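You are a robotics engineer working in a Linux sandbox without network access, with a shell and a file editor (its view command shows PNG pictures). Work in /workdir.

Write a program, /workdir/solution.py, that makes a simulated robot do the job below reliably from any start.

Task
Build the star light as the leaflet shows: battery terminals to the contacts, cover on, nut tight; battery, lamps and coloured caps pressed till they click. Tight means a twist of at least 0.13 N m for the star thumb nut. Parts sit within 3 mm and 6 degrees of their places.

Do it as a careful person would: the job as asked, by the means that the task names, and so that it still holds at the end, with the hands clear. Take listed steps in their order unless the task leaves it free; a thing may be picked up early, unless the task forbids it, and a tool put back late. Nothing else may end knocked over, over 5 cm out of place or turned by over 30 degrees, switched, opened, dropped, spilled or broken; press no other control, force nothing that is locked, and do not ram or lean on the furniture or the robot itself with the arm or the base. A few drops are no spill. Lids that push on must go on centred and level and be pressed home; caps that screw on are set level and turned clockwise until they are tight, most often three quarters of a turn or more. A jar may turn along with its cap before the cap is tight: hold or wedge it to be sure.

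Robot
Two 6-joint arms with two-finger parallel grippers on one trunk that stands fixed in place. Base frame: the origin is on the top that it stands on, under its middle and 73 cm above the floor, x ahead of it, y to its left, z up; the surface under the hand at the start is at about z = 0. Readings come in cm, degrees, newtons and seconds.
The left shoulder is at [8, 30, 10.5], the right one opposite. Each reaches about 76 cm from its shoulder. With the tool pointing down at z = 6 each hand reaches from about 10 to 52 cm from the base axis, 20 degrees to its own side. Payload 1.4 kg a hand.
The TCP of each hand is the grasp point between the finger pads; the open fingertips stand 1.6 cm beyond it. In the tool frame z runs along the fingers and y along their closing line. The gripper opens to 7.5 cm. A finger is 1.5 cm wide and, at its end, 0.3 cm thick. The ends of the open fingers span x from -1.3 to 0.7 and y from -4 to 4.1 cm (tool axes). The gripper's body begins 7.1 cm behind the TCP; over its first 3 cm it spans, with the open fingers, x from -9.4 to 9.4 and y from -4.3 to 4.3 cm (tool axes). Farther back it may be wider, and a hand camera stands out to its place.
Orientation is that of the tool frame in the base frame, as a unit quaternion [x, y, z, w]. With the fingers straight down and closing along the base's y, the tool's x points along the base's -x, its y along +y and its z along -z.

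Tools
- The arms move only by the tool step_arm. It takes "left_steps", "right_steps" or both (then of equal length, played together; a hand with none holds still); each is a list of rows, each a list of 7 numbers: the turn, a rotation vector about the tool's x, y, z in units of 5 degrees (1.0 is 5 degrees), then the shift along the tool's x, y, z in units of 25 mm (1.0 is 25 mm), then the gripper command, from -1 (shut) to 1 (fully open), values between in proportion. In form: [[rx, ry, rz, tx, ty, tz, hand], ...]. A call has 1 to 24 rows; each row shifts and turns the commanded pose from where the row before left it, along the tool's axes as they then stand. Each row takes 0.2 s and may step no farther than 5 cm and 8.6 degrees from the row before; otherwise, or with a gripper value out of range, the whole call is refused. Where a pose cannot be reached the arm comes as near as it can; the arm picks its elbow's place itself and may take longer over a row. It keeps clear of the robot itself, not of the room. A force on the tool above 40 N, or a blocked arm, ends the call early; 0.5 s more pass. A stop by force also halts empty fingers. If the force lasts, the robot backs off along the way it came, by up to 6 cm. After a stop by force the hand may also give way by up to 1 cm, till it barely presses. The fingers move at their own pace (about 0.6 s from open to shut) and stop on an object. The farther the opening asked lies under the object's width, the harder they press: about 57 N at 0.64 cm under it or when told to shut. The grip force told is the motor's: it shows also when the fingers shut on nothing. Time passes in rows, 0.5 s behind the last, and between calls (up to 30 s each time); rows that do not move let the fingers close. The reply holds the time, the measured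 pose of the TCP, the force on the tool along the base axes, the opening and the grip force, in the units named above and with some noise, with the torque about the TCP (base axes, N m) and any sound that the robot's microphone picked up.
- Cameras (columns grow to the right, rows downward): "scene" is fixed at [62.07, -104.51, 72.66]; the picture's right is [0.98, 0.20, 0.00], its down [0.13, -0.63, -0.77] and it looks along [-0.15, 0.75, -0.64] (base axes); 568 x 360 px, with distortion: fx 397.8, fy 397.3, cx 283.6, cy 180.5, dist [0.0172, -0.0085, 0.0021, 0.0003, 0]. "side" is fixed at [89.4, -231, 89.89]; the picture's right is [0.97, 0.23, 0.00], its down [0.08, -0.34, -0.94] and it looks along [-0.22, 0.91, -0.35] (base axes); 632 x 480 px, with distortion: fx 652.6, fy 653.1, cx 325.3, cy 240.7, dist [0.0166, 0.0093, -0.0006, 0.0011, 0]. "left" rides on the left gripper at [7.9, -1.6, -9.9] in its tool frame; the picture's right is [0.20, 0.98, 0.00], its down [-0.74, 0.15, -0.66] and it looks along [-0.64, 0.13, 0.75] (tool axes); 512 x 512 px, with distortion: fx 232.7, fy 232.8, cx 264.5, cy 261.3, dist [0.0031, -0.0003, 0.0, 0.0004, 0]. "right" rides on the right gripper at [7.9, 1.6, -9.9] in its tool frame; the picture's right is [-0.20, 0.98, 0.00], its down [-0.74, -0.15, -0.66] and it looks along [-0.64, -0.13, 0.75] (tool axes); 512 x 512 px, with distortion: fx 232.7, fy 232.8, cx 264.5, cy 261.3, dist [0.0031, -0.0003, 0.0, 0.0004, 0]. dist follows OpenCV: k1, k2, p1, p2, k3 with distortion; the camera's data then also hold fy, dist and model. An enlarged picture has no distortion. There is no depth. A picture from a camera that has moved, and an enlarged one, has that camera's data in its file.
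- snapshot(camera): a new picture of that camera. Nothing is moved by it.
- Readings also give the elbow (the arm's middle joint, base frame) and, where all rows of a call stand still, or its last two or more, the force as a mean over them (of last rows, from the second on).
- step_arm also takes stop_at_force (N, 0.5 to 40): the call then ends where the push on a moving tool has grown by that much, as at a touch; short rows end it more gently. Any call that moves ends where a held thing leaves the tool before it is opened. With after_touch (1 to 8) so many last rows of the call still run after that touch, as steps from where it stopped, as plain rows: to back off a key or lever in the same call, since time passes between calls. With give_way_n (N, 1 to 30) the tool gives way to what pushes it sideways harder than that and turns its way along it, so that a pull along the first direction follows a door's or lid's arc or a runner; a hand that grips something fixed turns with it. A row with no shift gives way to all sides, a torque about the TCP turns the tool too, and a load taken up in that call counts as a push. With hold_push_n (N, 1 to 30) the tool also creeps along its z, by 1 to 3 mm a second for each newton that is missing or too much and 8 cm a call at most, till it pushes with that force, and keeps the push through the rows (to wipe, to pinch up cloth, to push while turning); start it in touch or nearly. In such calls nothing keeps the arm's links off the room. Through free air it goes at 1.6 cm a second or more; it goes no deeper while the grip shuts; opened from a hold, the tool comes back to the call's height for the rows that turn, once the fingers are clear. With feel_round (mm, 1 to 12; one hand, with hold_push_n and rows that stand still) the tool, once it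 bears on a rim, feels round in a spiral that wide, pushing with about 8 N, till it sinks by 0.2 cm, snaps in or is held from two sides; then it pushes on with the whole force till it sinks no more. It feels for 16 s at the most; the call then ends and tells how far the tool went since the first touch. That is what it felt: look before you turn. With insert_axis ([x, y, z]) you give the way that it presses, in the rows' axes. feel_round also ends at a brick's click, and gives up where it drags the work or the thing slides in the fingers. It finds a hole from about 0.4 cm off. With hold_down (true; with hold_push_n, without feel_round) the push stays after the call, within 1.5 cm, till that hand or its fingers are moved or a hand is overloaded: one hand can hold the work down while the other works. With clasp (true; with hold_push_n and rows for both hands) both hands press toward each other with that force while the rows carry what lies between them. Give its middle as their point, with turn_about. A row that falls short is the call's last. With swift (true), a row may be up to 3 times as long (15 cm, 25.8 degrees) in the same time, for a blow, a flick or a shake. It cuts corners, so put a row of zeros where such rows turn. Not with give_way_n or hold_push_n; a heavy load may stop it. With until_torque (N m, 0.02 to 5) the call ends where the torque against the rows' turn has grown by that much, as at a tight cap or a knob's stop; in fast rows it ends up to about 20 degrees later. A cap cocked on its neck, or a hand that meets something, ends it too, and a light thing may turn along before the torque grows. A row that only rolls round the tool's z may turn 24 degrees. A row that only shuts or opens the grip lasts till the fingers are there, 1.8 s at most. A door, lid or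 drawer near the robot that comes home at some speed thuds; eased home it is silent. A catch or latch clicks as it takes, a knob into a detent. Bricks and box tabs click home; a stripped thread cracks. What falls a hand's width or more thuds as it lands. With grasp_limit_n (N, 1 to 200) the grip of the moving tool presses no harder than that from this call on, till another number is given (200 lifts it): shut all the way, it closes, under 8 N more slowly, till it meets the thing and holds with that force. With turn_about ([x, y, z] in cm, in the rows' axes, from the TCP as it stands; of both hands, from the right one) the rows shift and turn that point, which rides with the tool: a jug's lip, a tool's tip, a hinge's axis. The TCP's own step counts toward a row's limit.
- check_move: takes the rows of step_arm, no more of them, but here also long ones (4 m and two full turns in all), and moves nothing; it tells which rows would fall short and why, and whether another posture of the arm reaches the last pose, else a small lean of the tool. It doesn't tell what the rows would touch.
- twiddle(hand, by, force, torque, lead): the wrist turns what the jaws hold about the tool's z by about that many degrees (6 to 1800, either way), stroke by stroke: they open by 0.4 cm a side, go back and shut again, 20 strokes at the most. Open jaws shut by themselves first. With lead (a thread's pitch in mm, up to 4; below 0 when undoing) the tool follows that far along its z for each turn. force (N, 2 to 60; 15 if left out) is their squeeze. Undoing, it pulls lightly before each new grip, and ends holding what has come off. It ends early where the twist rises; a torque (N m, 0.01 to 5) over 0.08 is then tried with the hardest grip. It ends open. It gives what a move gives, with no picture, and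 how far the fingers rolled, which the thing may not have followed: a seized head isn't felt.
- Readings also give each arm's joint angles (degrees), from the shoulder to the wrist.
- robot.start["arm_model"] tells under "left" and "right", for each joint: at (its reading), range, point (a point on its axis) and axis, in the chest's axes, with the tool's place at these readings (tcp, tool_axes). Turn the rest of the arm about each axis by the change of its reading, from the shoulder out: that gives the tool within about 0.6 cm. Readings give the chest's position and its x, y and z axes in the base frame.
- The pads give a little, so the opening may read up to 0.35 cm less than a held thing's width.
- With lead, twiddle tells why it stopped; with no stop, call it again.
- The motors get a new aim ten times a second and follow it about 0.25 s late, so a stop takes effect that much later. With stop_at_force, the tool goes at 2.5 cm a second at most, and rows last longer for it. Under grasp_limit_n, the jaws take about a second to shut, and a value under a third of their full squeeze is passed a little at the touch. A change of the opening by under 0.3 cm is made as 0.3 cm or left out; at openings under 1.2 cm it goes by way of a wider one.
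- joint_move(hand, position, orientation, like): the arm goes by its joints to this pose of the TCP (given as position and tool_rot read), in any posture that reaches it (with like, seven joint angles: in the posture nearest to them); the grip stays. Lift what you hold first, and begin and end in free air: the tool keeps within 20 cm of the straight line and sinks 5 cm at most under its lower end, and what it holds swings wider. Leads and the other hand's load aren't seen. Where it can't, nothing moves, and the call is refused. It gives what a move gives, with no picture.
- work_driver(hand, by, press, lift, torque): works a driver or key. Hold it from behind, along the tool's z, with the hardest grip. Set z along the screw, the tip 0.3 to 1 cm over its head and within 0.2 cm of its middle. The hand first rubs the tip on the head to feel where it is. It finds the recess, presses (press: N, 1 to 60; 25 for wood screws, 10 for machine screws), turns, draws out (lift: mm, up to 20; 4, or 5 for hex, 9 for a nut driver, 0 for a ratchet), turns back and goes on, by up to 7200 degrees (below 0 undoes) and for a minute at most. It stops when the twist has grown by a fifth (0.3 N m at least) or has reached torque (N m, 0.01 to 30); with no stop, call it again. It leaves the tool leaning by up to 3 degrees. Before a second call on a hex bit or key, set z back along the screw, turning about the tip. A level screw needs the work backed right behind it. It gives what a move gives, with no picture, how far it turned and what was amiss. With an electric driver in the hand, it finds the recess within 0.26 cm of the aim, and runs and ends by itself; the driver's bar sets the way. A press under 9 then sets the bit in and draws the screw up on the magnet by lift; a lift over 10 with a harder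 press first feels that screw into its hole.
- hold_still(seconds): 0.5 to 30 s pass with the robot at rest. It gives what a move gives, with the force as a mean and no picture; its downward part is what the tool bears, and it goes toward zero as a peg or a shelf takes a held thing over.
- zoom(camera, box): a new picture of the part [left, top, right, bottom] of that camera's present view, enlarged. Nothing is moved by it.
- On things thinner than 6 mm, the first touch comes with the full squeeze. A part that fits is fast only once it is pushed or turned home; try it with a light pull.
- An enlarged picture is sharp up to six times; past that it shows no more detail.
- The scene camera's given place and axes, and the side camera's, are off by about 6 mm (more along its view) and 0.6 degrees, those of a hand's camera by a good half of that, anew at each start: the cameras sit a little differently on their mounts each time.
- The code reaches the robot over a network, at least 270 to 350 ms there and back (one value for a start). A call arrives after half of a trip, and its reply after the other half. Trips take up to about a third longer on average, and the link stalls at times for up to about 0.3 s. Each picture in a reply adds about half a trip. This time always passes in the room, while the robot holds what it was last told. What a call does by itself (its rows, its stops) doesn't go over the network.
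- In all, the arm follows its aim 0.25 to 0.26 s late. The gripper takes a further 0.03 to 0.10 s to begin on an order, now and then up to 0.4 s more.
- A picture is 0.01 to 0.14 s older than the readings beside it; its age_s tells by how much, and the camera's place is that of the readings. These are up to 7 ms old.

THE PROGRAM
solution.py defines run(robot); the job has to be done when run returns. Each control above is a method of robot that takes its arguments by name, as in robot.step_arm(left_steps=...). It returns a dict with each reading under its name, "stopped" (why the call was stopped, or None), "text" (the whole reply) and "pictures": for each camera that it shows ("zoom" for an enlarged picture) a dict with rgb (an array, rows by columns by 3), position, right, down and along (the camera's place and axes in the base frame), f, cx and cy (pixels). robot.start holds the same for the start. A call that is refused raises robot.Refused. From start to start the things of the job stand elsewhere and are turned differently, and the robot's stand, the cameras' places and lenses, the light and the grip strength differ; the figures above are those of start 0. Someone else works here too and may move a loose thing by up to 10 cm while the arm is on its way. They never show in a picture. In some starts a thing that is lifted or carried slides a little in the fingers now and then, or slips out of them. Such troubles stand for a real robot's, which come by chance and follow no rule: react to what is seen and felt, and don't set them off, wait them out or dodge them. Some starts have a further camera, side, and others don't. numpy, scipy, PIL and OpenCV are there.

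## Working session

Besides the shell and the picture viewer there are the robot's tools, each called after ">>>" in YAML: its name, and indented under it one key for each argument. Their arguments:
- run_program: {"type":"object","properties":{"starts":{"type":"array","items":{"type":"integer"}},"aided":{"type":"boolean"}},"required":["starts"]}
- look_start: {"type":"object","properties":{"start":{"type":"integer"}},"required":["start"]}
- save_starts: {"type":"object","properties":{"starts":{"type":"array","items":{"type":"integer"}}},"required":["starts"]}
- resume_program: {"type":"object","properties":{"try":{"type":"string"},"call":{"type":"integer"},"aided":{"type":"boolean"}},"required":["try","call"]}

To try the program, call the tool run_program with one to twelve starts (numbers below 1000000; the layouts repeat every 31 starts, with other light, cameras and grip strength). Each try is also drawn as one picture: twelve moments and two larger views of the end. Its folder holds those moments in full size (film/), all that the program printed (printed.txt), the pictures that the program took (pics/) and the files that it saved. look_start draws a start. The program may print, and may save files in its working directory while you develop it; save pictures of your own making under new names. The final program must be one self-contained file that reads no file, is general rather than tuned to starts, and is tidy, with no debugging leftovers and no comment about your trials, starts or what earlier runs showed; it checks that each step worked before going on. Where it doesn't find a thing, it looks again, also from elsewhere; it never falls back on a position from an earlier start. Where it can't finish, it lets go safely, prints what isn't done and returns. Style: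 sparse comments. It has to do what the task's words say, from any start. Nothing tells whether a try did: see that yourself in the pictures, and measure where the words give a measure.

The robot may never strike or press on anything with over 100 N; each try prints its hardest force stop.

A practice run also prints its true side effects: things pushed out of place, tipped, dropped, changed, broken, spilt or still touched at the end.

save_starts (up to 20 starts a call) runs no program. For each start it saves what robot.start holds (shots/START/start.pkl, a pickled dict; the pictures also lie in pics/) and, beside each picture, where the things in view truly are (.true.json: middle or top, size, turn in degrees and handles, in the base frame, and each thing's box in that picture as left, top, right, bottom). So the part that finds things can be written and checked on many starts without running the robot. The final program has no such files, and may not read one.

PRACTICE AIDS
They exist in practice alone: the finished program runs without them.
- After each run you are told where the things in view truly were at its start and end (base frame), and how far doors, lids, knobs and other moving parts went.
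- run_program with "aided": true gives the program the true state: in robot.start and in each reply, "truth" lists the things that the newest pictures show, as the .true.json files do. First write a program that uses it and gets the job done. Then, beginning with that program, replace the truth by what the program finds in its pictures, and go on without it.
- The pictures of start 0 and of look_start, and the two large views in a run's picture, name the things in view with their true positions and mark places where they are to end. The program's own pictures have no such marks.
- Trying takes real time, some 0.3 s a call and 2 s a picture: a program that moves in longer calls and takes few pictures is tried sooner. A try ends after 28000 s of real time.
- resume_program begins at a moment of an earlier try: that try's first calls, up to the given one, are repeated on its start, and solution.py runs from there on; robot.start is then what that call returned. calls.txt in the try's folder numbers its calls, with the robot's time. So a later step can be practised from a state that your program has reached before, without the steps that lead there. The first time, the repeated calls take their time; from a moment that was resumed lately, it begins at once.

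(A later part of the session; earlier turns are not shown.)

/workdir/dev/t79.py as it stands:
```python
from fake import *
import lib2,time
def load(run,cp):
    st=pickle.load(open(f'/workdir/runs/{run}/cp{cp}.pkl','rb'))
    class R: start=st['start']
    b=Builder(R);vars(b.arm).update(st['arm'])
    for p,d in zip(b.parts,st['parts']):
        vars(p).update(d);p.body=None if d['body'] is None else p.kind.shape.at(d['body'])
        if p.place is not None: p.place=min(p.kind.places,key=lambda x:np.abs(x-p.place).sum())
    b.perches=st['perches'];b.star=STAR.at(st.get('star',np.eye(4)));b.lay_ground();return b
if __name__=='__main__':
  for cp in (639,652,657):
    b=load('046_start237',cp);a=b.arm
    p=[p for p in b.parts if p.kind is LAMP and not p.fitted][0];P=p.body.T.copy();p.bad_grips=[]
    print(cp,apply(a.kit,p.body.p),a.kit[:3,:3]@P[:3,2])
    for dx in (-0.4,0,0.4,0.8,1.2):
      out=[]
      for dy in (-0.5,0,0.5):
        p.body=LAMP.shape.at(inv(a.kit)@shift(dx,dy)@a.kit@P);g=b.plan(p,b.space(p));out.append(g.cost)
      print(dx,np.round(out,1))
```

>>> run_program:
  starts: [744,745,747,748,753,754,756,757]

```text
start 744: the program ran to its end; ended at 1147 s after 518 calls; force stops 0; side effects: none; picture: runs/068_start744/film.png
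truly, at the start (base frame, cm): star battery cover middle [17.3, -11.6, 2.1], turned -49.0 degrees; block battery middle [11.7, -1.4, 1.8], turned 172.0 degrees; star thumb nut middle [27.4, 8.8, 1.6], turned 165.0 degrees; push-in lamp middle [25.6, 4.4, 1.7], turned -118.0 degrees; red lamp cap middle [60.3, -46.2, 2.8], turned -68.0 degrees; push-in lamp middle [20.9, 7.4, 1.7], turned -173.0 degrees; green lamp cap middle [72.0, -33.8, 2.8], turned 165.0 degrees; push-in lamp middle [15.9, 6.1, 0.8], turned -105.0 degrees; yellow lamp cap middle [62.6, -58.0, 1.9], turned 76.0 degrees; push-in lamp middle [21.9, 2.8, 1.7], turned -26.0 degrees; blue lamp cap middle [48.4, -44.5, 2.8], turned 5.0 degrees; push-in lamp middle [40.8, 7.4, 1.7], turned 104.0 degrees; pink lamp cap middle [64.6, -35.6, 2.8], turned 45.0 degrees; kraft party bag middle [46.0, 20.4, 6.0]; favour jar lid middle [57.6, 8.1, 8.1], turned 135.0 degrees; favour jar middle [57.6, 8.1, 4.3], turned 135.0 degrees
truly, at the end (base frame, cm): star battery cover middle [39.8, -22.5, 3.7], turned -132.0 degrees; block battery middle [40.4, -21.8, 3.4], turned -132.0 degrees; star thumb nut middle [42.1, -25.9, 3.2], turned -88.0 degrees; push-in lamp middle [25.6, 4.4, 1.7], turned -118.0 degrees; red lamp cap middle [60.4, -46.2, 2.8], turned -68.0 degrees; push-in lamp middle [20.9, 7.4, 1.7], turned -173.0 degrees; green lamp cap middle [72.0, -33.8, 2.8], turned 165.0 degrees; push-in lamp middle [15.9, 6.1, 0.8], turned -105.0 degrees; yellow lamp cap middle [62.6, -58.0, 1.9], turned 76.0 degrees; push-in lamp middle [18.9, -2.1, 1.7], turned -38.0 degrees; blue lamp cap middle [48.5, -44.5, 2.8], turned 5.0 degrees; push-in lamp middle [40.8, 7.4, 1.7], turned 104.0 degrees; pink lamp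 cap middle [64.6, -35.6, 2.8], turned 45.0 degrees; star light case middle [41.0, -23.5, 3.3], turned -132.0 degrees; star light kit board middle [43.4, -17.5, 1.1], turned -45.0 degrees; favour box middle [10.5, 58.2, 3.3], turned 50.0 degrees
H:battery | battery slipped out. | battery is not home. | battery did not click. | battery did not go in. | H:cover | cover did not go in. | H:nut | nut slipped out. | star was not seen. | nut was not gripped. | nut does not sit right. | nut was not gripped. | nut does not sit right. | no grip on nut. | no grip on nut. | Stopped: no grip on nut. | Not fitted: nut, lamp, lamp, lamp, lamp, lamp, red cap, gree

start 745: the program ran to its end; ended at 1998 s after 1022 calls; force stops 0; side effects: none; picture: runs/068_start745/film.png
truly, at the start (base frame, cm): star battery cover middle [25.5, 4.0, 2.1], turned 128.0 degrees; block battery middle [15.8, -4.7, 1.8], turned -141.0 degrees; star thumb nut middle [18.0, -13.3, 1.6], turned 26.0 degrees; push-in lamp middle [20.5, -1.1, 1.7], turned -64.0 degrees; red lamp cap middle [50.7, -41.9, 2.8], turned -103.0 degrees; green lamp cap middle [52.9, -34.4, 2.8], turned 146.0 degrees; push-in lamp middle [20.0, -6.5, 1.7], turned -16.0 degrees; yellow lamp cap middle [59.0, -29.5, 2.8], turned -13.0 degrees; push-in lamp middle [32.8, 18.8, 0.8], turned 74.0 degrees; blue lamp cap middle [55.6, -47.4, 2.8], turned -100.0 degrees; push-in lamp middle [26.7, 10.2, 1.7], turned -99.0 degrees; pink lamp cap middle [68.9, -36.5, 2.8], turned 176.0 degrees; kraft party bag middle [45.8, 23.3, 6.5]; star light case middle [43.6, -17.2, 3.3], turned -45.0 degrees; star light kit board middle [43.3, -17.5, 1.1], turned -45.0 degrees; favour jar lid middle [57.6, 8.1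, 8.1], turned 135.0 degrees
truly, at the end (base frame, cm): star battery cover middle [42.6, -18.2, 3.6], turned -46.0 degrees; block battery middle [41.9, -17.6, 3.4], turned -46.0 degrees; star thumb nut middle [44.6, -20.2, 5.5], turned 106.0 degrees; push-in lamp middle [38.6, -10.4, 4.2], turned 70.0 degrees; red lamp cap middle [48.8, -12.0, 4.8], turned 35.0 degrees; green lamp cap middle [50.4, -22.3, 4.8], turned 176.0 degrees; push-in lamp middle [50.4, -22.3, 4.2], turned -177.0 degrees; yellow lamp cap middle [41.2, -26.9, 4.8], turned 165.0 degrees; push-in lamp middle [41.2, -26.9, 4.2], turned 108.0 degrees; blue lamp cap middle [33.9, -19.6, 4.8], turned 41.0 degrees; pink lamp cap middle [38.6, -10.4, 4.8], turned 116.0 degrees; star light case middle [43.6, -17.2, 3.3], turned -45.0 degrees; star light kit board middle [43.4, -17.5, 1.1], turned -45.0 degrees; favour box middle [10.5, 58.2, 3.3], turned 50.0 degrees; favour box middle [4.2, 51.6, 3.3], turned 42.0 degrees; favour jar lid middle [57.6, 8.1, 8.1], turned 135.0 degrees
truly, parts that move: car drawer slides from 0 (shut) to 375 (open) mm: 0 at the start, 0 to 0 on the way, 0 at the end
H:battery | battery slipped out. | H:cover | cover did not go in. | H:nut | nut slipped out. | H:lamp | lamp slipped out. | H:lamp | lamp slipped out. | The star light is built.

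start 747: the program ran to its end; ended at 1161 s after 560 calls; force stops 0; side effects: none; picture: runs/068_start747/film.png
truly, at the start (base frame, cm): star battery cover middle [21.3, 1.6, 2.1], turned -69.0 degrees; block battery middle [24.5, 10.4, 1.8], turned 139.0 degrees; star thumb nut middle [21.2, -13.9, 1.6], turned -93.0 degrees; push-in lamp middle [12.5, -0.8, 1.7], turned -85.0 degrees; red lamp cap middle [63.5, -45.1, 2.8], turned -173.0 degrees; push-in lamp middle [33.5, -2.5, 1.7], turned 18.0 degrees; green lamp cap middle [49.0, -42.7, 2.8], turned 99.0 degrees; push-in lamp middle [33.2, 18.4, 0.8], turned -96.0 degrees; yellow lamp cap middle [66.0, -38.3, 2.8], turned 27.0 degrees; push-in lamp middle [27.0, -8.6, 1.7], turned -111.0 degrees; blue lamp cap middle [56.3, -34.2, 2.8], turned 118.0 degrees; push-in lamp middle [19.5, -5.5, 1.7], turned -97.0 degrees; pink lamp cap middle [71.1, -34.0, 2.8], turned 29.0 degrees; kraft party bag middle [45.4, 23.2, 5.9]; star light case middle [43.6, -17.2, 3.3], turned -45.0 degrees; star light kit board middle [43.3, -17.5, 1.1], turned -45.0 degrees
truly, at the end (base frame, cm): star battery cover middle [42.5, -18.2, 3.6], turned -44.0 degrees; block battery middle [41.9, -17.6, 3.4], turned -45.0 degrees; star thumb nut middle [44.6, -20.2, 5.5], turned -176.0 degrees; push-in lamp middle [12.5, -0.8, 1.7], turned -85.0 degrees; red lamp cap middle [63.5, -45.1, 2.8], turned -173.0 degrees; push-in lamp middle [33.5, -2.5, 1.7], turned 17.0 degrees; green lamp cap middle [49.0, -42.7, 2.8], turned 99.0 degrees; push-in lamp middle [33.2, 18.4, 0.8], turned -96.0 degrees; yellow lamp cap middle [66.0, -38.3, 2.8], turned 27.0 degrees; push-in lamp middle [27.0, -8.6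, 1.7], turned -111.0 degrees; blue lamp cap middle [56.3, -34.2, 2.8], turned 118.0 degrees; push-in lamp middle [19.5, -5.5, 1.7], turned -97.0 degrees; pink lamp cap middle [71.1, -34.0, 2.8], turned 29.0 degrees; star light case middle [43.6, -17.2, 3.3], turned -45.0 degrees; star light kit board middle [43.3, -17.5, 1.1], turned -45.0 degrees; favour box middle [10.5, 58.1, 3.3], turned 50.0 degrees
H:battery | battery slipped out. | H:nut | nut slipped out. | nut has moved. | nut has moved. | nut has moved. | nut has moved. | Stopped: nut could not be brought to its place. | Not fitted: lamp, lamp, lamp, lamp, lamp, red cap, green cap

start 748: the program ran to its end; ended at 1008 s after 416 calls; force stops 0; side effects: none; picture: runs/068_start748/film.png
truly, at the start (base frame, cm): star battery cover middle [12.7, -4.0, 2.1], turned 25.0 degrees; block battery middle [23.8, -6.6, 1.8], turned -99.0 degrees; star thumb nut middle [16.7, -11.7, 1.6], turned 141.0 degrees; push-in lamp middle [31.3, 15.2, 1.7], turned -31.0 degrees; red lamp cap middle [58.2, -39.7, 2.8], turned -102.0 degrees; push-in lamp middle [35.1, 12.4, 1.7], turned -126.0 degrees; green lamp cap middle [43.9, -43.1, 2.3], turned 140.0 degrees; push-in lamp middle [44.3, 8.3, 0.8], turned -147.0 degrees; yellow lamp cap middle [64.1, -23.5, 2.8], turned 28.0 degrees; push-in lamp middle [28.3, 5.9, 1.7], turned -31.0 degrees; blue lamp cap middle [54.6, -48.8, 2.8], turned 159.0 degrees; push-in lamp middle [35.6, 1.0, 1.7], turned 176.0 degrees; pink lamp cap middle [73.0, -27.7, 2.8], turned -141.0 degrees; kraft party bag middle [44.3, 21.3, 5.9]; star light case middle [43.6, -17.2, 3.3], turned -45.0 degrees; star light kit board middle [43.3, -17.5, 1.1],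 turned -45.0 degrees
truly, at the end (base frame, cm): star battery cover middle [25.0, -4.2, 4.9], turned 42.0 degrees; block battery middle [41.9, -17.7, 3.4], turned -45.0 degrees; star thumb nut middle [16.7, -11.7, 1.6], turned 141.0 degrees; push-in lamp middle [31.3, 15.2, 1.7], turned -31.0 degrees; red lamp cap middle [58.2, -39.6, 2.8], turned -102.0 degrees; push-in lamp middle [35.1, 12.4, 1.7], turned -126.0 degrees; green lamp cap middle [43.8, -43.2, 2.2], turned 140.0 degrees; push-in lamp middle [44.3, 8.3, 0.8], turned -147.0 degrees; yellow lamp cap middle [64.1, -23.5, 2.8], turned 27.0 degrees; push-in lamp middle [28.3, 5.9, 1.7], turned -31.0 degrees; blue lamp cap middle [54.6, -48.8, 2.8], turned 159.0 degrees; push-in lamp middle [35.6, 1.0, 1.7], turned 176.0 degrees; pink lamp cap middle [73.0, -27.7, 2.8], turned -141.0 degrees; star light case middle [43.6, -17.2, 3.3], turned -45.0 degrees; star light kit board middle [43.3, -17.5, 1.1], turned -45.0 degrees; favour jar lid middle [57.6, 8.1, 8.1], turned 135.0 degrees
H:battery | battery slipped out. | H:cover | cover slipped out. | cover has moved. | Stopped: cover could not be brought to its place. | Not fitted: cover, nut, lamp, lamp, lamp, lamp, lamp, red ca

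start 753: the program ran to its end; ended at 903 s after 328 calls; force stops 0; side effects: none; picture: runs/068_start753/film.png
truly, at the start (base frame, cm): star battery cover middle [25.8, -2.6, 2.1], turned -137.0 degrees; block battery middle [25.4, 10.1, 1.8], turned 120.0 degrees; star thumb nut middle [32.8, 14.7, 1.6], turned -49.0 degrees; push-in lamp middle [43.7, 8.9, 0.8], turned 30.0 degrees; red lamp cap middle [50.1, -44.4, 2.8], turned -53.0 degrees; push-in lamp middle [34.9, 2.2, 1.7], turned -72.0 degrees; green lamp cap middle [72.8, -33.5, 2.8], turned 110.0 degrees; push-in lamp middle [11.1, -6.9, 1.7], turned -66.0 degrees; yellow lamp cap middle [64.5, -37.9, 2.8], turned -164.0 degrees; push-in lamp middle [16.1, -10.0, 1.7], turned -162.0 degrees; blue lamp cap middle [58.0, -33.9, 2.8], turned 35.0 degrees; push-in lamp middle [20.4, 6.9, 1.7], turned 21.0 degrees; pink lamp cap middle [67.0, -55.3, 1.9], turned 96.0 degrees; kraft party bag middle [45.5, 22.2, 5.9]; favour jar lid middle [57.6, 8.1, 8.1], turned 135.0 degrees; favour jar middle [57.6, 8.1, 4.3], turned 135.0 degrees
truly, at the end (base frame, cm): 
battery was not gripped. | H:battery | battery slipped out. | Stopped: battery could not be brought to its place. | Not fitted: battery, cover, nut, lamp, lamp, lamp, lamp, lam

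start 754: the program ran to its end; ended at 2060 s after 975 calls; force stops 0; side effects: none; picture: runs/068_start754/film.png
truly, at the start (base frame, cm): star battery cover middle [26.4, 1.6, 2.1], turned -45.0 degrees; block battery middle [15.3, 2.3, 1.8], turned -38.0 degrees; star thumb nut middle [20.6, -0.1, 1.6], turned -41.0 degrees; push-in lamp middle [29.9, 6.6, 1.7], turned -13.0 degrees; red lamp cap middle [69.3, -35.6, 2.8], turned -90.0 degrees; push-in lamp middle [21.3, 11.8, 0.8], turned 159.0 degrees; green lamp cap middle [61.2, -29.9, 2.8], turned -109.0 degrees; push-in lamp middle [20.3, -18.3, 1.0], turned -164.0 degrees; yellow lamp cap middle [62.0, -40.7, 2.8], turned -50.0 degrees; push-in lamp middle [14.5, -4.6, 1.7], turned -113.0 degrees; blue lamp cap middle [53.1, -35.3, 2.8], turned -78.0 degrees; push-in lamp middle [18.9, -13.0, 1.7], turned 34.0 degrees; pink lamp cap middle [56.9, -43.5, 2.8], turned -60.0 degrees; kraft party bag middle [45.5, 23.0, 6.5]; star light case middle [43.6, -17.2, 3.3], turned -45.0 degrees; star light kit board middle [43.3, -17.5, 1.1], turned -45.0 degrees
truly, at the end (base frame, cm): star battery cover middle [42.5, -18.3, 3.6], turned -45.0 degrees; block battery middle [42.0, -17.6, 3.4], turned -45.0 degrees; star thumb nut middle [44.7, -20.2, 5.5], turned 159.0 degrees; push-in lamp middle [48.9, -12.0, 4.2], turned 73.0 degrees; red lamp cap middle [48.9, -12.0, 4.8], turned 83.0 degrees; push-in lamp middle [41.3, -27.0, 4.2], turned 158.0 degrees; green lamp cap middle [50.5, -22.3, 4.8], turned -168.0 degrees; push-in lamp middle [34.0, -19.7, 4.2], turned 162.0 degrees; yellow lamp cap middle [41.3, -27.0, 4.8], turned 175.0 degrees; push-in lamp middle [38.7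, -10.4, 4.2], turned 133.0 degrees; blue lamp cap middle [34.0, -19.7, 4.8], turned 165.0 degrees; push-in lamp middle [50.5, -22.3, 4.2], turned -171.0 degrees; pink lamp cap middle [38.7, -10.4, 4.8], turned 44.0 degrees; star light case middle [43.8, -17.2, 3.3], turned -45.0 degrees; star light kit board middle [43.4, -17.5, 1.1], turned -45.0 degrees; favour box middle [10.5, 58.1, 3.3], turned 50.0 degrees
H:nut | nut slipped out. | H:lamp | lamp slipped out. | H:lamp | lamp slipped out. | H:cap | The star light is built.

start 756: the program ran to its end; ended at 2359 s after 1210 calls; force stops 0; side effects: none; picture: runs/068_start756/film.png
truly, at the start (base frame, cm): star battery cover middle [15.2, 0.8, 2.1], turned 72.0 degrees; block battery middle [22.2, -7.4, 1.8], turned -49.0 degrees; star thumb nut middle [19.7, -13.1, 1.6], turned -80.0 degrees; push-in lamp middle [33.2, 16.7, 0.8], turned 45.0 degrees; red lamp cap middle [48.0, -41.5, 2.8], turned 78.0 degrees; push-in lamp middle [23.1, 7.3, 1.7], turned -137.0 degrees; green lamp cap middle [63.1, -29.6, 2.8], turned 39.0 degrees; push-in lamp middle [29.6, 5.8, 1.7], turned -11.0 degrees; yellow lamp cap middle [67.4, -39.5, 2.8], turned -153.0 degrees; push-in lamp middle [16.7, -7.6, 1.7], turned -111.0 degrees; blue lamp cap middle [56.1, -34.0, 2.8], turned 170.0 degrees; push-in lamp middle [23.6, -2.9, 1.7], turned -22.0 degrees; pink lamp cap middle [71.2, -31.6, 2.8], turned 1.0 degrees; kraft party bag middle [45.4, 22.3, 5.9]; star light case middle [43.6, -17.2, 3.3], turned -45.0 degrees; star light kit board middle [43.3, -17.5, 1.1], turned -45.0 degrees
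truly, at the end (base frame, cm): star battery cover middle [42.6, -18.1, 3.6], turned -44.0 degrees; block battery middle [42.0, -17.5, 3.4], turned -43.0 degrees; star thumb nut middle [44.7, -20.1, 5.5], turned -99.0 degrees; push-in lamp middle [41.5, -26.9, 4.2], turned -2.0 degrees; red lamp cap middle [48.8, -11.8, 4.8], turned 158.0 degrees; push-in lamp middle [50.6, -22.0, 4.2], turned -120.0 degrees; green lamp cap middle [50.6, -22.0, 4.8], turned 172.0 degrees; push-in lamp middle [34.0, -19.7, 4.2], turned -86.0 degrees; yellow lamp cap middle [41.5, -26.9, 4.8], turned 179.0 degrees; push-in lamp middle [38.5, -10.4, 4.2], turned -148.0 degrees; blue lamp cap middle [34.0, -19.7, 4.8], turned -88.0 degrees; push-in lamp middle [48.8, -11.8, 4.2], turned 6.0 degrees; pink lamp cap middle [38.5, -10.4, 4.8], turned 9.0 degrees; star light case middle [43.7, -17.0, 3.3], turned -44.0 degrees; star light kit board middle [43.4, -17.4, 1.1], turned -45.0 degrees; favour box middle [10.5, 58.2, 3.3], turned 50.0 degrees
truly, parts that move: car drawer slides from 0 (shut) to 375 (open) mm: 0 at the start, 0 to 0 on the way, 0 at the end
H:cover | cover slipped out. | cover has moved. | H:nut | nut slipped out. | H:lamp | lamp slipped out. | H:lamp | lamp slipped out. | H:cap | blue cap slipped out. | H:cap | blue cap slipped out. | red cap does not sit right. | The star light is built.

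start 757: the program ran to its end; ended at 974 s after 414 calls; force stops 0; side effects: none; picture: runs/068_start757/film.png
truly, at the start (base frame, cm): star battery cover middle [15.7, 0.4, 2.1], turned 131.0 degrees; block battery middle [11.6, -14.7, 1.8], turned 160.0 degrees; star thumb nut middle [23.8, -0.1, 1.6], turned 140.0 degrees; push-in lamp middle [20.2, -11.4, 1.7], turned -38.0 degrees; red lamp cap middle [74.0, -46.7, 1.9], turned 35.0 degrees; push-in lamp middle [25.2, -10.5, 1.7], turned -45.0 degrees; green lamp cap middle [60.5, -27.6, 2.8], turned -146.0 degrees; push-in lamp middle [15.0, -11.0, 1.7], turned -18.0 degrees; yellow lamp cap middle [53.4, -39.4, 2.8], turned -1.0 degrees; push-in lamp middle [21.4, -6.0, 1.7], turned 10.0 degrees; blue lamp cap middle [43.8, -44.0, 2.8], turned -61.0 degrees; push-in lamp middle [27.1, -4.7, 1.7], turned -6.0 degrees; pink lamp cap middle [69.2, -31.5, 2.8], turned 160.0 degrees; star light case middle [40.0, -20.8, 3.3], turned -45.0 degrees; star light kit board middle [39.8, -21.0, 1.1], turned -45.0 degrees; kraft party bag middle [42.8, 15.9, 5.9]
truly, at the end (base frame, cm): star battery cover middle [26.9, -35.4, 1.7], turned 41.0 degrees; block battery middle [38.3, -21.2, 3.4], turned -45.0 degrees; star thumb nut middle [23.8, -0.1, 1.6], turned 140.0 degrees; push-in lamp middle [20.3, -11.4, 1.7], turned -13.0 degrees; red lamp cap middle [74.0, -46.7, 1.9], turned 35.0 degrees; push-in lamp middle [25.3, -10.5, 1.7], turned -20.0 degrees; green lamp cap middle [60.5, -27.5, 2.8], turned -146.0 degrees; push-in lamp middle [15.1, -11.1, 1.7], turned -49.0 degrees; yellow lamp cap middle [53.4, -39.4, 2.8], turned -1.0 degrees; push-in lamp middle [21.5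, -6.0, 1.7], turned -17.0 degrees; blue lamp cap middle [43.8, -44.0, 2.8], turned -61.0 degrees; push-in lamp middle [27.2, -4.7, 1.7], turned 26.0 degrees; pink lamp cap middle [69.2, -31.5, 2.8], turned 160.0 degrees; star light case middle [40.1, -20.8, 3.3], turned -45.0 degrees; star light kit board middle [39.8, -21.0, 1.1], turned -45.0 degrees; favour box middle [6.8, 54.6, 3.3], turned 47.0 degrees
H:battery | battery slipped out. | H:cover | cover slipped out. | cover has moved. | cover has moved. | Stopped: cover could not be brought to its place. | Not fitted: cover, nut, lamp, lamp, lamp, lamp, lamp, red ca
```

```bash
cd /workdir
./L 068_start753 "DROP" 175 | grep -v "lower\|fingers\| dip \|at grip\|CHOOSE\|CHECKP\|survey" | head -70
```

```text
[114 330s] DROP battery 0.06
[121 339s] dipped [0.13 0.02 0.17] 0.21 [-3.4 -0.4 1.6]
[122 341s] sunk [-0.04 -0.16 -0.92] -0.81 [1.7 0.8 4.3]
[122 341s] TROUBLE the battery slipped out
[128 348s] cand battery [0.83 4.29 2.29] battery 0.74 1
[132 371s] confirm battery 0.85 0.85 [-0.29 0.01 0.15 1.53 -0.75 1.38] [0.72 3.86 2.96] [ 0.06 0.02 -1. ]
[132 371s] plan battery 37.9 open 4.21 width 2.61 False tool z [ 0.21 -0.06 -0.98] y [ 0.25 0.97 -0. ] [-0.24 0.09 0.2 3.01 -1.74 0.77]
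[137 380s] closed 2.52 2.61 33.7 [ 0.17 0.04 -0.09]
[138 382s] set down battery 39.3 [ 0. -22. 0.86] [ 0. 0. -1.] [ 0.13 -0.23 -0.97] [-0. 0. -1.]
[147 403s] confirm battery 0.77 0.77 [ 0.16 -0.04 0.03 0.43 0.31 1.92] [ -0.11 -21.88 0.83] [ 0.01 -0.01 -1. ]
[147 403s] plan battery 39.8 open 4.21 width 2.61 False tool z [ 0.12 -0.22 -0.97] y [ 0.88 0.48 -0. ] [ 0.11 -0.05 0.05 0.62 0.58 1.43]
[152 413s] closed 2.49 2.61 30.7 [ 0.05 0.08 -0.04]
[153 414s] set down battery 39.1 [ 0. -22. 0.86] [ 0. 0. -1.] [ 0.13 -0.22 -0.97] [ 0. 0. -1.]
[162 433s] confirm battery 0.76 0.76 [ 0.09 0. 0.03 0.58 0.25 -0.01] [ -0.04 -21.92 0.83] [ 0. -0.01 -1. ]
[162 433s] plan battery 42.7 open 4.21 width 2.61 False tool z [ 0.12 -0.22 -0.97] y [ 0.86 0.51 -0.01] [ 0.03 -0.01 0.07 0.25 0.53 -0.69]
[167 443s] closed 2.52 2.61 31.2 [ 0.14 -0. -0.2 ]
[168 445s] set down battery 39.1 [ 0. -22. 0.86] [ 0. 0. -1.] [ 0.14 -0.23 -0.96] [-0. 0. -1.]
[174 463s] shove battery -14.9 (array([0.5 , 0.87, 0. ]), array([ 0., 0., -1.]), array([0.45, 0.89, 0. ]))
[177 471s] confirm battery 0.68 0.67 [ 0.08 0.08 0.01 -0.12 0.05 0.01] [ 0.03 -21.89 0.85] [ 0. 0. -1.]
[177 471s] shove battery -14.9 (array([ 0.26, -0.97, 0. ]), array([ 0., 0., -1.]), array([-0.31, 0.95, 0. ]))
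[182 490s] shoved [ 1.43 -4.42 -0.11] [2.8 0.2 0.5]
[187 495s] cand battery [ 0.07 -26.05 2.29] battery 0.65 1
[188 507s] shove battery -14.7 (array([-0.5 , 0.87, 0. ]), array([ 0., 0., -1.]), array([-0.61, 0.8 , -0. ]))
[191 514s] confirm battery 0.62 0.66 [ 0.03 -0.12 0.02 0.1 0.09 0.57] [ 0.44 -25.91 0.81] [-0. -0.01 -1. ]
[191 514s] shove battery -14.7 (array([0.5 , 0.87, 0. ]), array([ 0., 0., -1.]), array([0.39, 0.92, 0. ]))
[196 532s] shoved [ 2.47 4.15 -0.04] [-3.2 1.1 0.9]
[201 539s] confirm lamp 0.51 0.5 [ 0.12 -0.05 -0.04 0.04 -0.2 -0. ] [-18.31 19.93 0.66] [-1. -0. 0.01]
[202 539s] cand battery [ 1.04 -22.47 2.29] battery 0.71 1
[203 552s] shove battery -14.8 (array([-0.71, 0.71, 0. ]), array([ 0., 0., -1.]), array([-0.72, 0.7 , -0. ]))
[206 560s] confirm battery 0.67 0.67 [ 0.07 -0.06 0.02 0.08 0.02 0.57] [ 1.79 -21.92 0.8 ] [ 0. 0. -1.]
[206 560s] shove battery -14.9 (array([-0.26, 0.97, 0. ]), array([ 0., 0., -1.]), array([-0.27, 0.96, 0. ]))
[211 577s] shoved [-1.2 4.68 0.02] [-3.9 0. 0.7]
[216 583s] cand battery [ 0.9 -18.3 2.29] battery 0.74 1
[220 600s] confirm battery 0.49 0.73 [ 0.26 -0.67 0.03 -5.67 -127.56 124.66] [ 1.31 -17.94 0.63] [ 0.05 0.02 -1. ]
[220 600s] plan battery 49.3 open 4.21 width 2.61 False tool z [-0. -0.05 -1. ] y [-0.97 -0.25 0.02] [ 0.2 0.36 0.16 13.35 -8.24 -87.65]
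[224 613s] confirm battery 0.8 0.8 [-0.21 -0.07 -0. 0.58 -0. -0.59] [ 1.32 -17.72 0.61] [ 0.05 0.01 -1. ]
[224 613s] plan battery 45.8 open 4.21 width 2.61 False tool z [ 0.02 -0.04 -1. ] y [-0.96 -0.26 -0.01] [-0.24 -0.03 0.01 1.52 -0.05 -0.68]
[229 625s] closed 2.52 2.61 31.4 [ 0.01 0. -0.14]
[230 626s] set down battery 39.0 [ 0. -22. 0.86] [ 0. 0. -1.] [ 0. -0. -1.] [-0. 0. -1.]
[236 646s] shove battery -14.9 (array([-0.26, 0.97, 0. ]), array([ 0., 0., -1.]), array([-0.31, 0.95, 0. ]))
[239 655s] confirm battery 0.74 0.73 [ 0.11 -0.08 0.02 0.09 -0.07 -0.08] [ 0.1 -22.09 0.84] [-0. -0. -1.]
[239 655s] shove battery -14.8 (array([0., 1., 0.]), array([ 0., 0., -1.]), array([-0.05, 1. , 0. ]))
[244 672s] shoved [ 0.08 4.88 -0.11] [-3.2 0.7 -0.8]
[249 678s] cand battery [ 0.14 -18.26 2.29] battery 0.74 1
[253 695s] confirm battery 0.51 0.69 [ 0.23 1.05 0.46 -76.05 4.89 -2.4 ] [ 0.72 -17.87 0.68] [-0.04 -0.18 -0.98]
[253 695s] plan battery 53.3 open 4.21 width 2.61 False tool z [ 0.17 0.05 -0.98] y [-0.98 -0.04 -0.17] [ 0.1 -0.08 0.58 25.89 -18.89 -85.7 ]
[257 708s] confirm battery 0.62 0.7 [-0.18 0.15 -0.17 -9.71 2.73 0.03] [ 0.55 -17.71 0.82] [ 0.01 -0.01 -1. ]
[257 708s] plan battery 51.0 open 4.21 width 2.61 False tool z [ 0.01 -0.01 -1. ] y [-1. -0.05 -0.01] [-0.3 -0.15 -0.11 -9.5 3.13 -0. ]
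[262 721s] closed 2.49 2.61 32.8 [-0.02 0.14 -0.07]
[263 723s] set down battery 39.0 [ 0. -22. 0.86] [ 0. 0. -1.] [ 0. 0.01 -1. ] [-0. 0. -1.]
[269 742s] shove battery -14.9 (array([-0., -1., 0.]), array([ 0., 0., -1.]), array([-0.05, 1. , 0. ]))
[272 750s] confirm battery 0.67 0.66 [ 0.18 0.06 0.04 -0.03 0.01 -0.22] [ -0.09 -22.17 0.83] [ 0. 0. -1.]
[272 750s] shove battery -14.8 (array([-0.71, 0.71, 0. ]), array([ 0., 0., -1.]), array([-0.74, 0.67, -0. ]))
[277 768s] shoved [-3.06 3.4 -0.05] [ 2.6 -1. 0.1]
[282 773s] cand battery [ -2.48 -19.67 2.29] battery 0.64 1
[283 785s] shove battery -14.8 (array([0.87, 0.5 , 0. ]), array([ 0., 0., -1.]), array([-0.88, -0.47, -0. ]))
[286 793s] confirm battery 0.76 0.76 [-0.1 -0.08 0.02 -0.11 0.24 -1.25] [ -2.03 -19.19 0.82] [ 0. -0.01 -1. ]
[286 793s] shove battery -14.9 (array([ 0.87, -0.5 , 0. ]), array([ 0., 0., -1.]), array([-0.85, 0.53, -0. ]))
[291 807s] shoved [ 4.39 -2.25 -0.17] [-2.7 0.5 -1.5]
[296 812s] cand battery [ -0.55 -21.91 2.29] battery 0.69 1
[300 827s] confirm battery 0.71 0.67 [-0.02 -0.08 0.02 0.53 0.03 -0.28] [ 0.02 -21.69 0.82] [ 0. -0.02 -1. ]
[300 827s] plan battery 51.8 open 4.21 width 2.61 False tool z [-0.19 -0.18 -0.96] y [-0.58 0.81 -0.04] [-0.04 -0.04 0.03 1.51 0.02 0. ]
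[305 844s] closed 2.52 2.61 31.1 [-0.01 -0.05 -0.08]
[306 845s] set down battery 39.1 [ 0. -22. 0.86] [ 0. 0. -1.] [-0.2 -0.17 -0.97] [-0. 0. -1.]
[315 865s] confirm battery 0.74 0.74 [0.02 0.04 0.02 0.48 0.02 0.64] [ -0.04 -21.98 0.85] [ 0. -0.01 -1. ]
[315 865s] plan battery 54.7 open 4.21 width 2.61 False tool z [-0.18 -0.18 -0.97] y [-0.64 0.77 -0.02] [-0.01 0.08 0.05 1.18 -0.03 0.85]
[321 884s] closed 2.52 2.61 32.6 [-0.02 0.04 -0.04]
[322 885s] set down battery 39.1 [ 0. -22. 0.86] [ 0. 0. -1.] [-0.21 -0.17 -0.96] [-0. 0. -1.]
```

```bash
cd /workdir; for s in 748 757; do echo == $s; ./L 068_start$s "DROP cover" 175 | grep  "DROP\|plan\|set down\|TROUBLE\|shove \|confirm cover" | head -24; done; cat dev/t94.py
```

```text
== 748
[150 371s] DROP cover 0.0
[161 386s] TROUBLE the cover slipped out
[171 422s] confirm cover 0.58 0.58 [-0.03 -0.1 0.25 -1.57 0.2 -0.55] [0.27 5.9 4.02] [-0.02 0.37 -0.93]
[171 422s] plan cover 37.7 open 5.6 width 4.0 False tool z [ 0.71 0.29 -0.65] y [-0.03 0.93 0.37] [-0.05 -0.07 0.04 -1.77 0.46 0.83]
[180 443s] set down cover 27.7 [-25. -3. 4.9] [1. 0. 0.] [-0.66 0.24 -0.71] [1. 0. 0.]
[189 466s] confirm cover 0.68 0.68 [-0.06 0.16 0.02 -1. 0.1 0.02] [-24.97 -2.84 4.84] [ 1. -0. 0.]
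[189 466s] plan cover 23.7 open 3.92 width 2.32 False tool z [ 0.25 0.66 -0.71] y [-0.93 0.36 0. ] [-0.12 0.03 0.12 0.75 0.16 0.84]
[195 479s] set down cover 27.5 [-25. -3. 4.9] [1. 0. 0.] [ 0.24 0.66 -0.71] [1. 0. 0.]
[204 496s] confirm cover 0.68 0.68 [-0.07 -0.04 -0.07 0.08 0.12 0.09] [-24.94 -3.06 4.83] [ 1. -0. 0.]
[204 496s] plan cover 26.6 open 3.92 width 2.32 False tool z [ 0.24 0.66 -0.71] y [-0.94 0.34 0. ] [ 0.03 -0.08 -0.03 -0.08 0.24 0.01]
[210 509s] set down cover 27.5 [-25. -3. 4.9] [1. 0. 0.] [ 0.24 0.66 -0.71] [1. 0. 0.]
[219 525s] confirm cover 0.67 0.68 [-0.03 0.14 -0.03 -0.11 0.06 -0.09] [-24.92 -2.88 4.87] [1. 0. 0.]
[219 525s] plan cover 29.6 open 3.92 width 2.32 False tool z [ 0.24 0.67 -0.71] y [-0.94 0.34 0. ] [-0.11 -0.05 0.11 0.03 -0.08 0.07]
[227 540s] set down cover 27.4 [-25. -3. 4.9] [1. 0. 0.] [ 0.24 0.65 -0.72] [1. 0. 0.]
[236 557s] confirm cover 0.66 0.67 [-0.08 -0.06 -0.18 -0.24 0.07 0.09] [-24.85 -3.11 4.82] [ 1. -0. 0.]
[236 557s] plan cover 32.6 open 3.92 width 2.32 False tool z [ 0.24 0.66 -0.71] y [-0.94 0.35 0. ] [ 0.04 -0.19 -0.04 0.24 0.23 0.25]
[246 574s] set down cover 27.5 [-25. -3. 4.9] [1. 0. 0.] [ 0.24 0.66 -0.71] [1. 0. 0.]
[255 591s] confirm cover 0.66 0.66 [-0.05 0.07 -0.17 -0.06 0.04 -0.05] [-24.82 -3. 4.85] [1. 0. 0.]
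[255 591s] plan cover 35.6 open 3.92 width 2.32 False tool z [ 0.24 0.66 -0.71] y [-0.94 0.34 0. ] [-0.06 -0.19 0.06 0.08 0. 0.16]
[261 603s] set down cover 27.5 [-25. -3. 4.9] [1. 0. 0.] [ 0.24 0.67 -0.71] [ 1. -0. 0.]
[270 619s] confirm cover 0.64 0.64 [-0.1 0.03 -0.01 -0.03 0.12 0.07] [-24.98 -2.97 4.8 ] [ 1. -0. 0.]
[270 619s] plan cover 38.6 open 3.92 width 2.32 False tool z [ 0.24 0.66 -0.71] y [-0.94 0.34 0. ] [-0.03 -0.01 0.03 0.02 0.19 0.09]
[279 635s] set down cover 27.5 [-25. -3. 4.9] [1. 0. 0.] [ 0.24 0.67 -0.7 ] [1. 0. 0.]
[288 651s] confirm cover 0.65 0.65 [-0.05 0.09 0.14 0. 0.07 0.02] [-25.1 -2.87 4.85] [ 1. -0. 0.]
== 757
[135 332s] DROP cover 0.0
[144 345s] TROUBLE the cover slipped out
[154 380s] confirm cover 0.85 0.85 [-0.06 -0.2 -0.12 -0.18 0.02 -0.12] [-1.13 -4.95 4.13] [-0.06 -0.15 -0.99]
[154 380s] plan cover 36.0 open 5.0 width 4.0 False tool z [ 0.65 -0.18 -0.74] y [0.42 0.89 0.16] [ 0.08 0.18 -0.03 -0.22 -0.13 -0.18]
[160 391s] set down cover 27.9 [ 0. -22. 4.] [-1. 0. 0.] [-0.12 0.7 -0.7 ] [-1. -0. 0.]
[171 414s] confirm cover 0.9 0.9 [ 0.01 -0.19 0.23 0.23 0.4 -1.13] [ 0.15 -21.75 3.99] [-1. -0.02 -0.01]
[171 414s] plan cover 15.2 open 5.6 width 4.0 False tool z [ 0.12 -0.49 -0.86] y [-0.98 -0.18 -0.04] [-0.23 -0.2 -0.08 2. 0.44 0.93]
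[180 431s] set down cover 27.2 [ 0. -22. 4.] [-1. 0. 0.] [ 0.25 -0.43 -0.87] [-1. 0. 0.]
[190 446s] confirm cover 0.94 0.94 [ 0.01 -0.03 0.1 -1.53 -0.27 -0.71] [ -0.03 -21.9 3.99] [-1. -0.01 0. ]
[190 446s] plan cover 18.3 open 5.6 width 4.0 False tool z [ 0.27 -0.41 -0.87] y [-0.85 -0.53 -0.02] [-0.1 -0.01 -0.03 1.77 -0.2 -1.32]
[196 461s] set down cover 27.2 [ 0. -22. 4.] [-1. 0. 0.] [ 0.25 -0.43 -0.87] [-1. -0. 0.]
[206 475s] confirm cover 0.96 0.96 [ 0.01 0.01 -0.02 -0.77 -0.01 -0.65] [ -0. -22.02 3.99] [-1. -0.01 0. ]
[206 475s] plan cover 21.0 open 5.6 width 4.0 False tool z [ 0.27 -0.42 -0.87] y [-0.86 -0.51 -0.01] [ 0.01 0.03 0.03 1.09 0.08 -0.31]
[213 492s] set down cover 27.2 [ 0. -22. 4.] [-1. 0. 0.] [ 0.25 -0.43 -0.87] [-1. 0. -0.]
[225 506s] confirm cover 0.95 0.95 [ 0.01 0.16 -0.17 0.59 -0.13 -0.3 ] [ -0.06 -22.23 3.99] [-1. -0.01 0. ]
[225 506s] plan cover 23.8 open 5.6 width 4.0 False tool z [ 0.25 -0.43 -0.87] y [-0.87 -0.49 -0.01] [ 0.14 0.17 0.11 -0.1 -0.15 0.81]
[231 525s] set down cover 27.2 [ 0. -22. 4.] [-1. 0. 0.] [ 0.25 -0.43 -0.87] [-1. -0. 0.]
[241 539s] confirm cover 1.0 1.0 [ 0.01 -0.06 0.06 -0.02 0.03 -1.04] [ 0.02 -21.92 3.99] [-1. -0.02 -0. ]
[241 539s] plan cover 27.0 open 5.6 width 4.0 False tool z [ 0.27 -0.42 -0.87] y [-0.87 -0.5 -0.02] [-0.07 -0.05 -0.01 1.08 -0.01 0.85]
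[247 556s] set down cover 27.2 [ 0. -22. 4.] [-1. 0. 0.] [ 0.25 -0.43 -0.87] [-1. -0. 0.]
[257 570s] confirm cover 0.95 0.95 [ 0.01 -0.05 -0.03 0.48 -0.02 -0.93] [ 0.06 -22. 3.99] [-1. -0.02 0. ]
[257 570s] plan cover 29.9 open 5.6 width 4.0 False tool z [ 0.26 -0.43 -0.87] y [-0.87 -0.49 -0.02] [ 0.02 -0.06 0.04 0.73 0.07 0.93]
[263 587s] set down cover 27.2 [ 0. -22. 4.] [-1. 0. 0.] [ 0.25 -0.43 -0.87] [-1. -0. 0.]
[274 601s] confirm cover 0.94 0.94 [ 0.01 0.02 -0.03 0.73 0.01 -1.06] [ -0.01 -22.04 3.99] [-1. -0.02 -0. ]
from t79 import *
from t90 import collect
from t92 import label
from multiprocessing import Pool
def one(f):
    v=loadview(f);T=v.d['bodies'][0];r=[]
    for s in (43,36):
        R=right_way_round(T,v.crop(T[:3,3],7,s));r.append(int((v.T[:3,3]-T[:3,3])@R[:3,2]<0))
    return f,label(f),r
class Stop(Exception): pass
def chain(xy):
    b=load('055_start639',123);a=b.arm;p=b.parts[2];p.times_laid=0;out=[]
    p.put(NUT.lying(rot(X,180),xy,b.ground))
    for _ in range(4):
        g=b.plan(p,b.space(p));out.append(f'cost {g.cost:.0f} tilt {angle_between(g.T[:3,2],-Z):.0f}' if g.T is not None else 'none')
        if g.direct or not np.isfinite(g.cost): break
        p.in_hand=inv(g.T)@p.body.T;b.held=p;a.reply=dict(a.reply,right_grip_width=g.width-.1);got=[]
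        b.travel=b.lower=a.aim=lambda *x,**k:None;b.let_go=lambda o:None
        b.set_down();b.held=None;out.append(f'-> {p.body.p[:2].round(0)} z {p.body.T[2,2]:.1f}')
    return xy,out
if __name__=='__main__':
  with Pool(4) as p:
    R=p.map(one,collect());print(len(R),[r for r in R if r[2]!=[r[1]]*2])
    for r in p.map(chain,[(-22,-10),(-26,8),(20,5),(-4.5,-4.2),(0,-20),(30,-5),(-36,-8),(0,4.5)]): print(*r)
```

```bash
cd /workdir; for s in 747; do echo == $s; ./L 068_start$s "DROP nut" 175 | grep  "DROP\|plan\|set down\|TROUBLE\|shove \|confirm nut\|cand\|in hand\|bring" | head -60; done
```

```text
== 747
[177 384s] DROP nut 0.0
[189 401s] TROUBLE the nut slipped out
[195 408s] cand nut [5.75 3.5 1.59] nut 0.58 1
[199 421s] confirm nut 0.74 0.72 [-0.01 0.05 0.02 -0.25 0.04 0.37] [5.53 1.97 3.18] [ 0. 0. -1.]
[199 421s] plan nut 28.2 open 3.36 width 2.36 False tool z [ 0.47 0.17 -0.87] y [-0.36 0.93 -0.01] [ 0.01 -0.04 0.03 0.76 0.2 0.35]
[207 434s] set down nut 60.2 [ 0. -22. 1.2] [-0.48 0.17 -0.86] [ 0. -0. -1.] [-0.48 0.17 -0.86]
[216 454s] cand nut [ -2.87 -21.77 1.59] nut 0.66 0
[217 454s] confirm nut 0.31 0.73 [-0.08 -0.05 0.6 11.86 28.3 6.98] [ -0.36 -22.05 0.71] [ 0.01 0. -1. ]
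[217 454s] TROUBLE the nut has moved
[224 467s] cand nut [ -0.48 -22.25 1.59] nut 0.46 1
[228 476s] confirm nut 0.72 0.71 [ 0.15 -0.03 0. 0.12 0.04 0.21] [ -0.3 -22.22 0.73] [-0.01 0.01 -1. ]
[228 476s] plan nut 30.2 open 3.96 width 2.36 False tool z [-0.03 0.49 -0.87] y [-1. -0.05 0.01] [-0.02 -0.15 -0.22 0.34 -0.27 0.59]
[235 490s] set down nut 60.1 [ 0. -22. 1.2] [ 0. 0.51 -0.86] [-0. -0. -1.] [-0. 0.51 -0.86]
[244 509s] cand nut [ 0.18 -24.89 1.59] nut 0.67 0
[245 509s] confirm nut 0.27 0.78 [-0.05 0.4 0.83 30.8 -2.47 8.54] [ 0.08 -22.76 0.69] [ 0. -0.01 -1. ]
[245 509s] TROUBLE the nut has moved
[253 519s] cand nut [ -0.01 -23.24 1.59] nut 0.78 1
[257 530s] confirm nut 0.77 0.77 [-0. 0.01 0. 0.09 0.09 1.05] [ 0.04 -22.75 0.72] [-0. -0. -1.]
[257 530s] plan nut 33.3 open 3.96 width 2.36 False tool z [ 0.11 0.49 -0.86] y [-0.98 0.21 0. ] [ 0.02 0.02 -0.25 0.5 -0.27 0.91]
[263 542s] set down nut 60.1 [ 0. -22. 1.2] [-0.09 0.5 -0.86] [ 0. -0. -1.] [-0.09 0.5 -0.86]
[272 561s] cand nut [ -1.32 -24.44 1.59] nut 0.7 0
[273 561s] confirm nut 0.29 0.82 [ -0.1 0.27 0.73 28.55 11.3 -21.66] [ -0.35 -22.51 0.72] [ 0. -0. -1.]
[273 561s] TROUBLE the nut has moved
[280 572s] cand nut [ -0.73 -22.68 1.59] nut 0.81 1
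[284 582s] confirm nut 0.77 0.77 [ 0.09 -0.06 0. -0.06 0.12 -0.11] [ -0.35 -22.4 0.72] [ 0. 0. -1.]
[284 582s] plan nut 36.2 open 3.96 width 2.36 False tool z [ 0.5 0.01 -0.86] y [-0.02 1. -0. ] [-0.07 0.06 -0.2 -0.1 -0.24 -0.36]
[290 594s] set down nut 60.1 [ 0. -22. 1.2] [-0.51 -0. -0.86] [-0. -0. -1.] [-0.51 -0. -0.86]
[299 612s] confirm nut 0.21 0.67 [ -0.11 -0.01 0.64 -15.76 27.94 -56.23] [ -0.2 -21.63 0.7 ] [ 0. 0.01 -1. ]
[300 612s] confirm nut 0.69 0.64 [ 0.01 -0. 0. -0.17 0.01 0.41] [ -0.2 -21.63 0.7 ] [ 0. 0.01 -1. ]
[300 612s] plan nut 40.2 open 3.96 width 2.36 False tool z [ 0.36 -0.36 -0.86] y [ 0.69 0.73 -0.01] [ 0.62 0.05 -0.02 0.9 -0.41 -9.65]
[306 627s] set down nut 60.2 [ 0. -22. 1.2] [-0.39 -0.32 -0.86] [ 0. 0.01 -1. ] [-0.39 -0.33 -0.86]
[315 645s] cand nut [ -2.32 -20.61 1.59] nut 0.72 0
[316 645s] confirm nut 0.33 0.81 [ 0.13 -0.29 0.62 -16.73 25.86 13.74] [ -0.26 -21.58 0.71] [ 0. 0.01 -1. ]
[316 645s] TROUBLE the nut has moved
[322 656s] cand nut [ -0.84 -21.77 1.59] nut 0.66 1
[323 664s] shove nut -14.9 (array([-1., 0., 0.]), array([ 0., 0., -1.]), array([-1. , -0.08, -0. ]))
[326 674s] confirm nut 0.54 0.52 [ 0.1 0.04 -0. 0.02 -0.07 -0.47] [ -0.19 -21.74 0.72] [-0. 0. -1.]
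[326 674s] shove nut -14.9 (array([ 0.26, -0.97, 0. ]), array([ 0., 0., -1.]), array([-0.33, 0.94, 0. ]))
[338 699s] cand nut [ 0.52 -25.58 1.59] nut 0.56 1
[342 710s] confirm nut 0.0 0.0 [ 0. 0. 0. 180. -0. 0.] [ 0.57 -25.62 0.74] [-0.01 -0. 1. ]
[343 710s] cand nut [ 8.5 -26.75 1.59] nut 0.78 1
[344 710s] cand yellow cap [ 6.73 -26.29 2.37] yellow cap 0.26 1
[345 710s] confirm nut 0.83 0.83 [-0.01 -0.03 -0.05 -0.17 0.15 0.42] [ 9.98 -27.1 0.78] [ 0.01 0.01 -1. ]
[345 710s] plan nut 45.2 open 3.96 width 2.36 False tool z [ 0.42 -0.3 -0.86] y [ 0.57 0.82 -0. ] [-8.24 1.23 4.68 9.75 -1.47 17.09]
[349 722s] confirm nut 0.75 0.75 [-0.08 -0.03 0.01 -0.11 -0. 0.41] [ 9.91 -27.06 0.72] [ 0.02 0.01 -1. ]
[349 722s] plan nut 42.3 open 3.96 width 2.36 False tool z [ 0.42 -0.3 -0.86] y [ 0.58 0.82 -0. ] [ 0.08 -0. -0.28 0.4 -0.06 0.31]
[355 734s] set down nut 60.1 [ 0. -22. 1.2] [-0.44 -0.25 -0.86] [ 0. 0. -1.] [-0.44 -0.25 -0.86]
[364 751s] confirm nut 0.19 0.63 [ -0.01 -0.11 0.61 -20.07 23.37 -20.89] [ -0.1 -21.64 0.71] [ 0. 0.01 -1. ]
[365 751s] confirm nut 0.66 0.63 [ 0.01 0. 0. -0.14 0.06 0.06] [ -0.09 -21.65 0.7 ] [ 0.01 0.01 -1. ]
[365 751s] plan nut 46.8 open 3.96 width 2.36 False tool z [ 0.33 -0.39 -0.86] y [ 0.75 0.66 -0.01] [ 0.57 0.18 0.02 3.28 -0.57 -4.98]
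[375 770s] set down nut 60.2 [ 0. -22. 1.2] [-0.38 -0.33 -0.86] [-0. -0. -1.] [-0.39 -0.32 -0.86]
[385 792s] confirm nut 0.31 0.58 [ -0.36 0.15 0.64 -23.84 19.4 -20.26] [ -0.54 -21.76 0.73] [ 0. 0.01 -1. ]
[385 792s] plan nut 50.7 open 3.96 width 2.36 False tool z [-0.14 0.69 -0.71] y [-0.98 -0.2 -0. ] [ 0.38 0.61 0.86 5.03 -58.74 18.43]
[389 800s] confirm nut 0.82 0.82 [ 0.04 0.04 0.02 0.29 -0.2 -0.72] [ -0.5 -21.81 0.73] [ 0. 0. -1.]
[389 800s] plan nut 47.2 open 3.96 width 2.36 False tool z [-0.16 0.69 -0.71] y [-0.97 -0.22 0. ] [ 0.05 -0.06 -0.03 -0.96 -0.52 -0.73]
[396 814s] set down nut 19.5 [ 0. -22. 1.18] [-1. 0. 0.] [-0.48 0.17 -0.86] [ 0.17 0.96 -0.24]
[405 836s] confirm nut 0.41 0.4 [ 0.05 0.08 -0.09 0.13 0.02 -0.03] [ 0.06 -22.11 1.13] [-1. -0. -0.]
[405 836s] plan nut 35.5 open 3.96 width 2.36 False tool z [ 0.6 -0.22 -0.77] y [0.34 0.94 0. ] [-0.07 -0.09 0.06 0.08 -0.06 0.09]
[411 850s] set down nut 5.2 [ 0. -22. 0.71] [0. 0. 1.] [-0.47 0.17 -0.87] [-0.34 -0. 0.94]
[420 865s] confirm nut 0.46 0.43 [ 0.16 0.03 0.01 -0.15 0.03 -0.73] [ 0.16 -22.03 0.72] [-0. -0. 1.]
```

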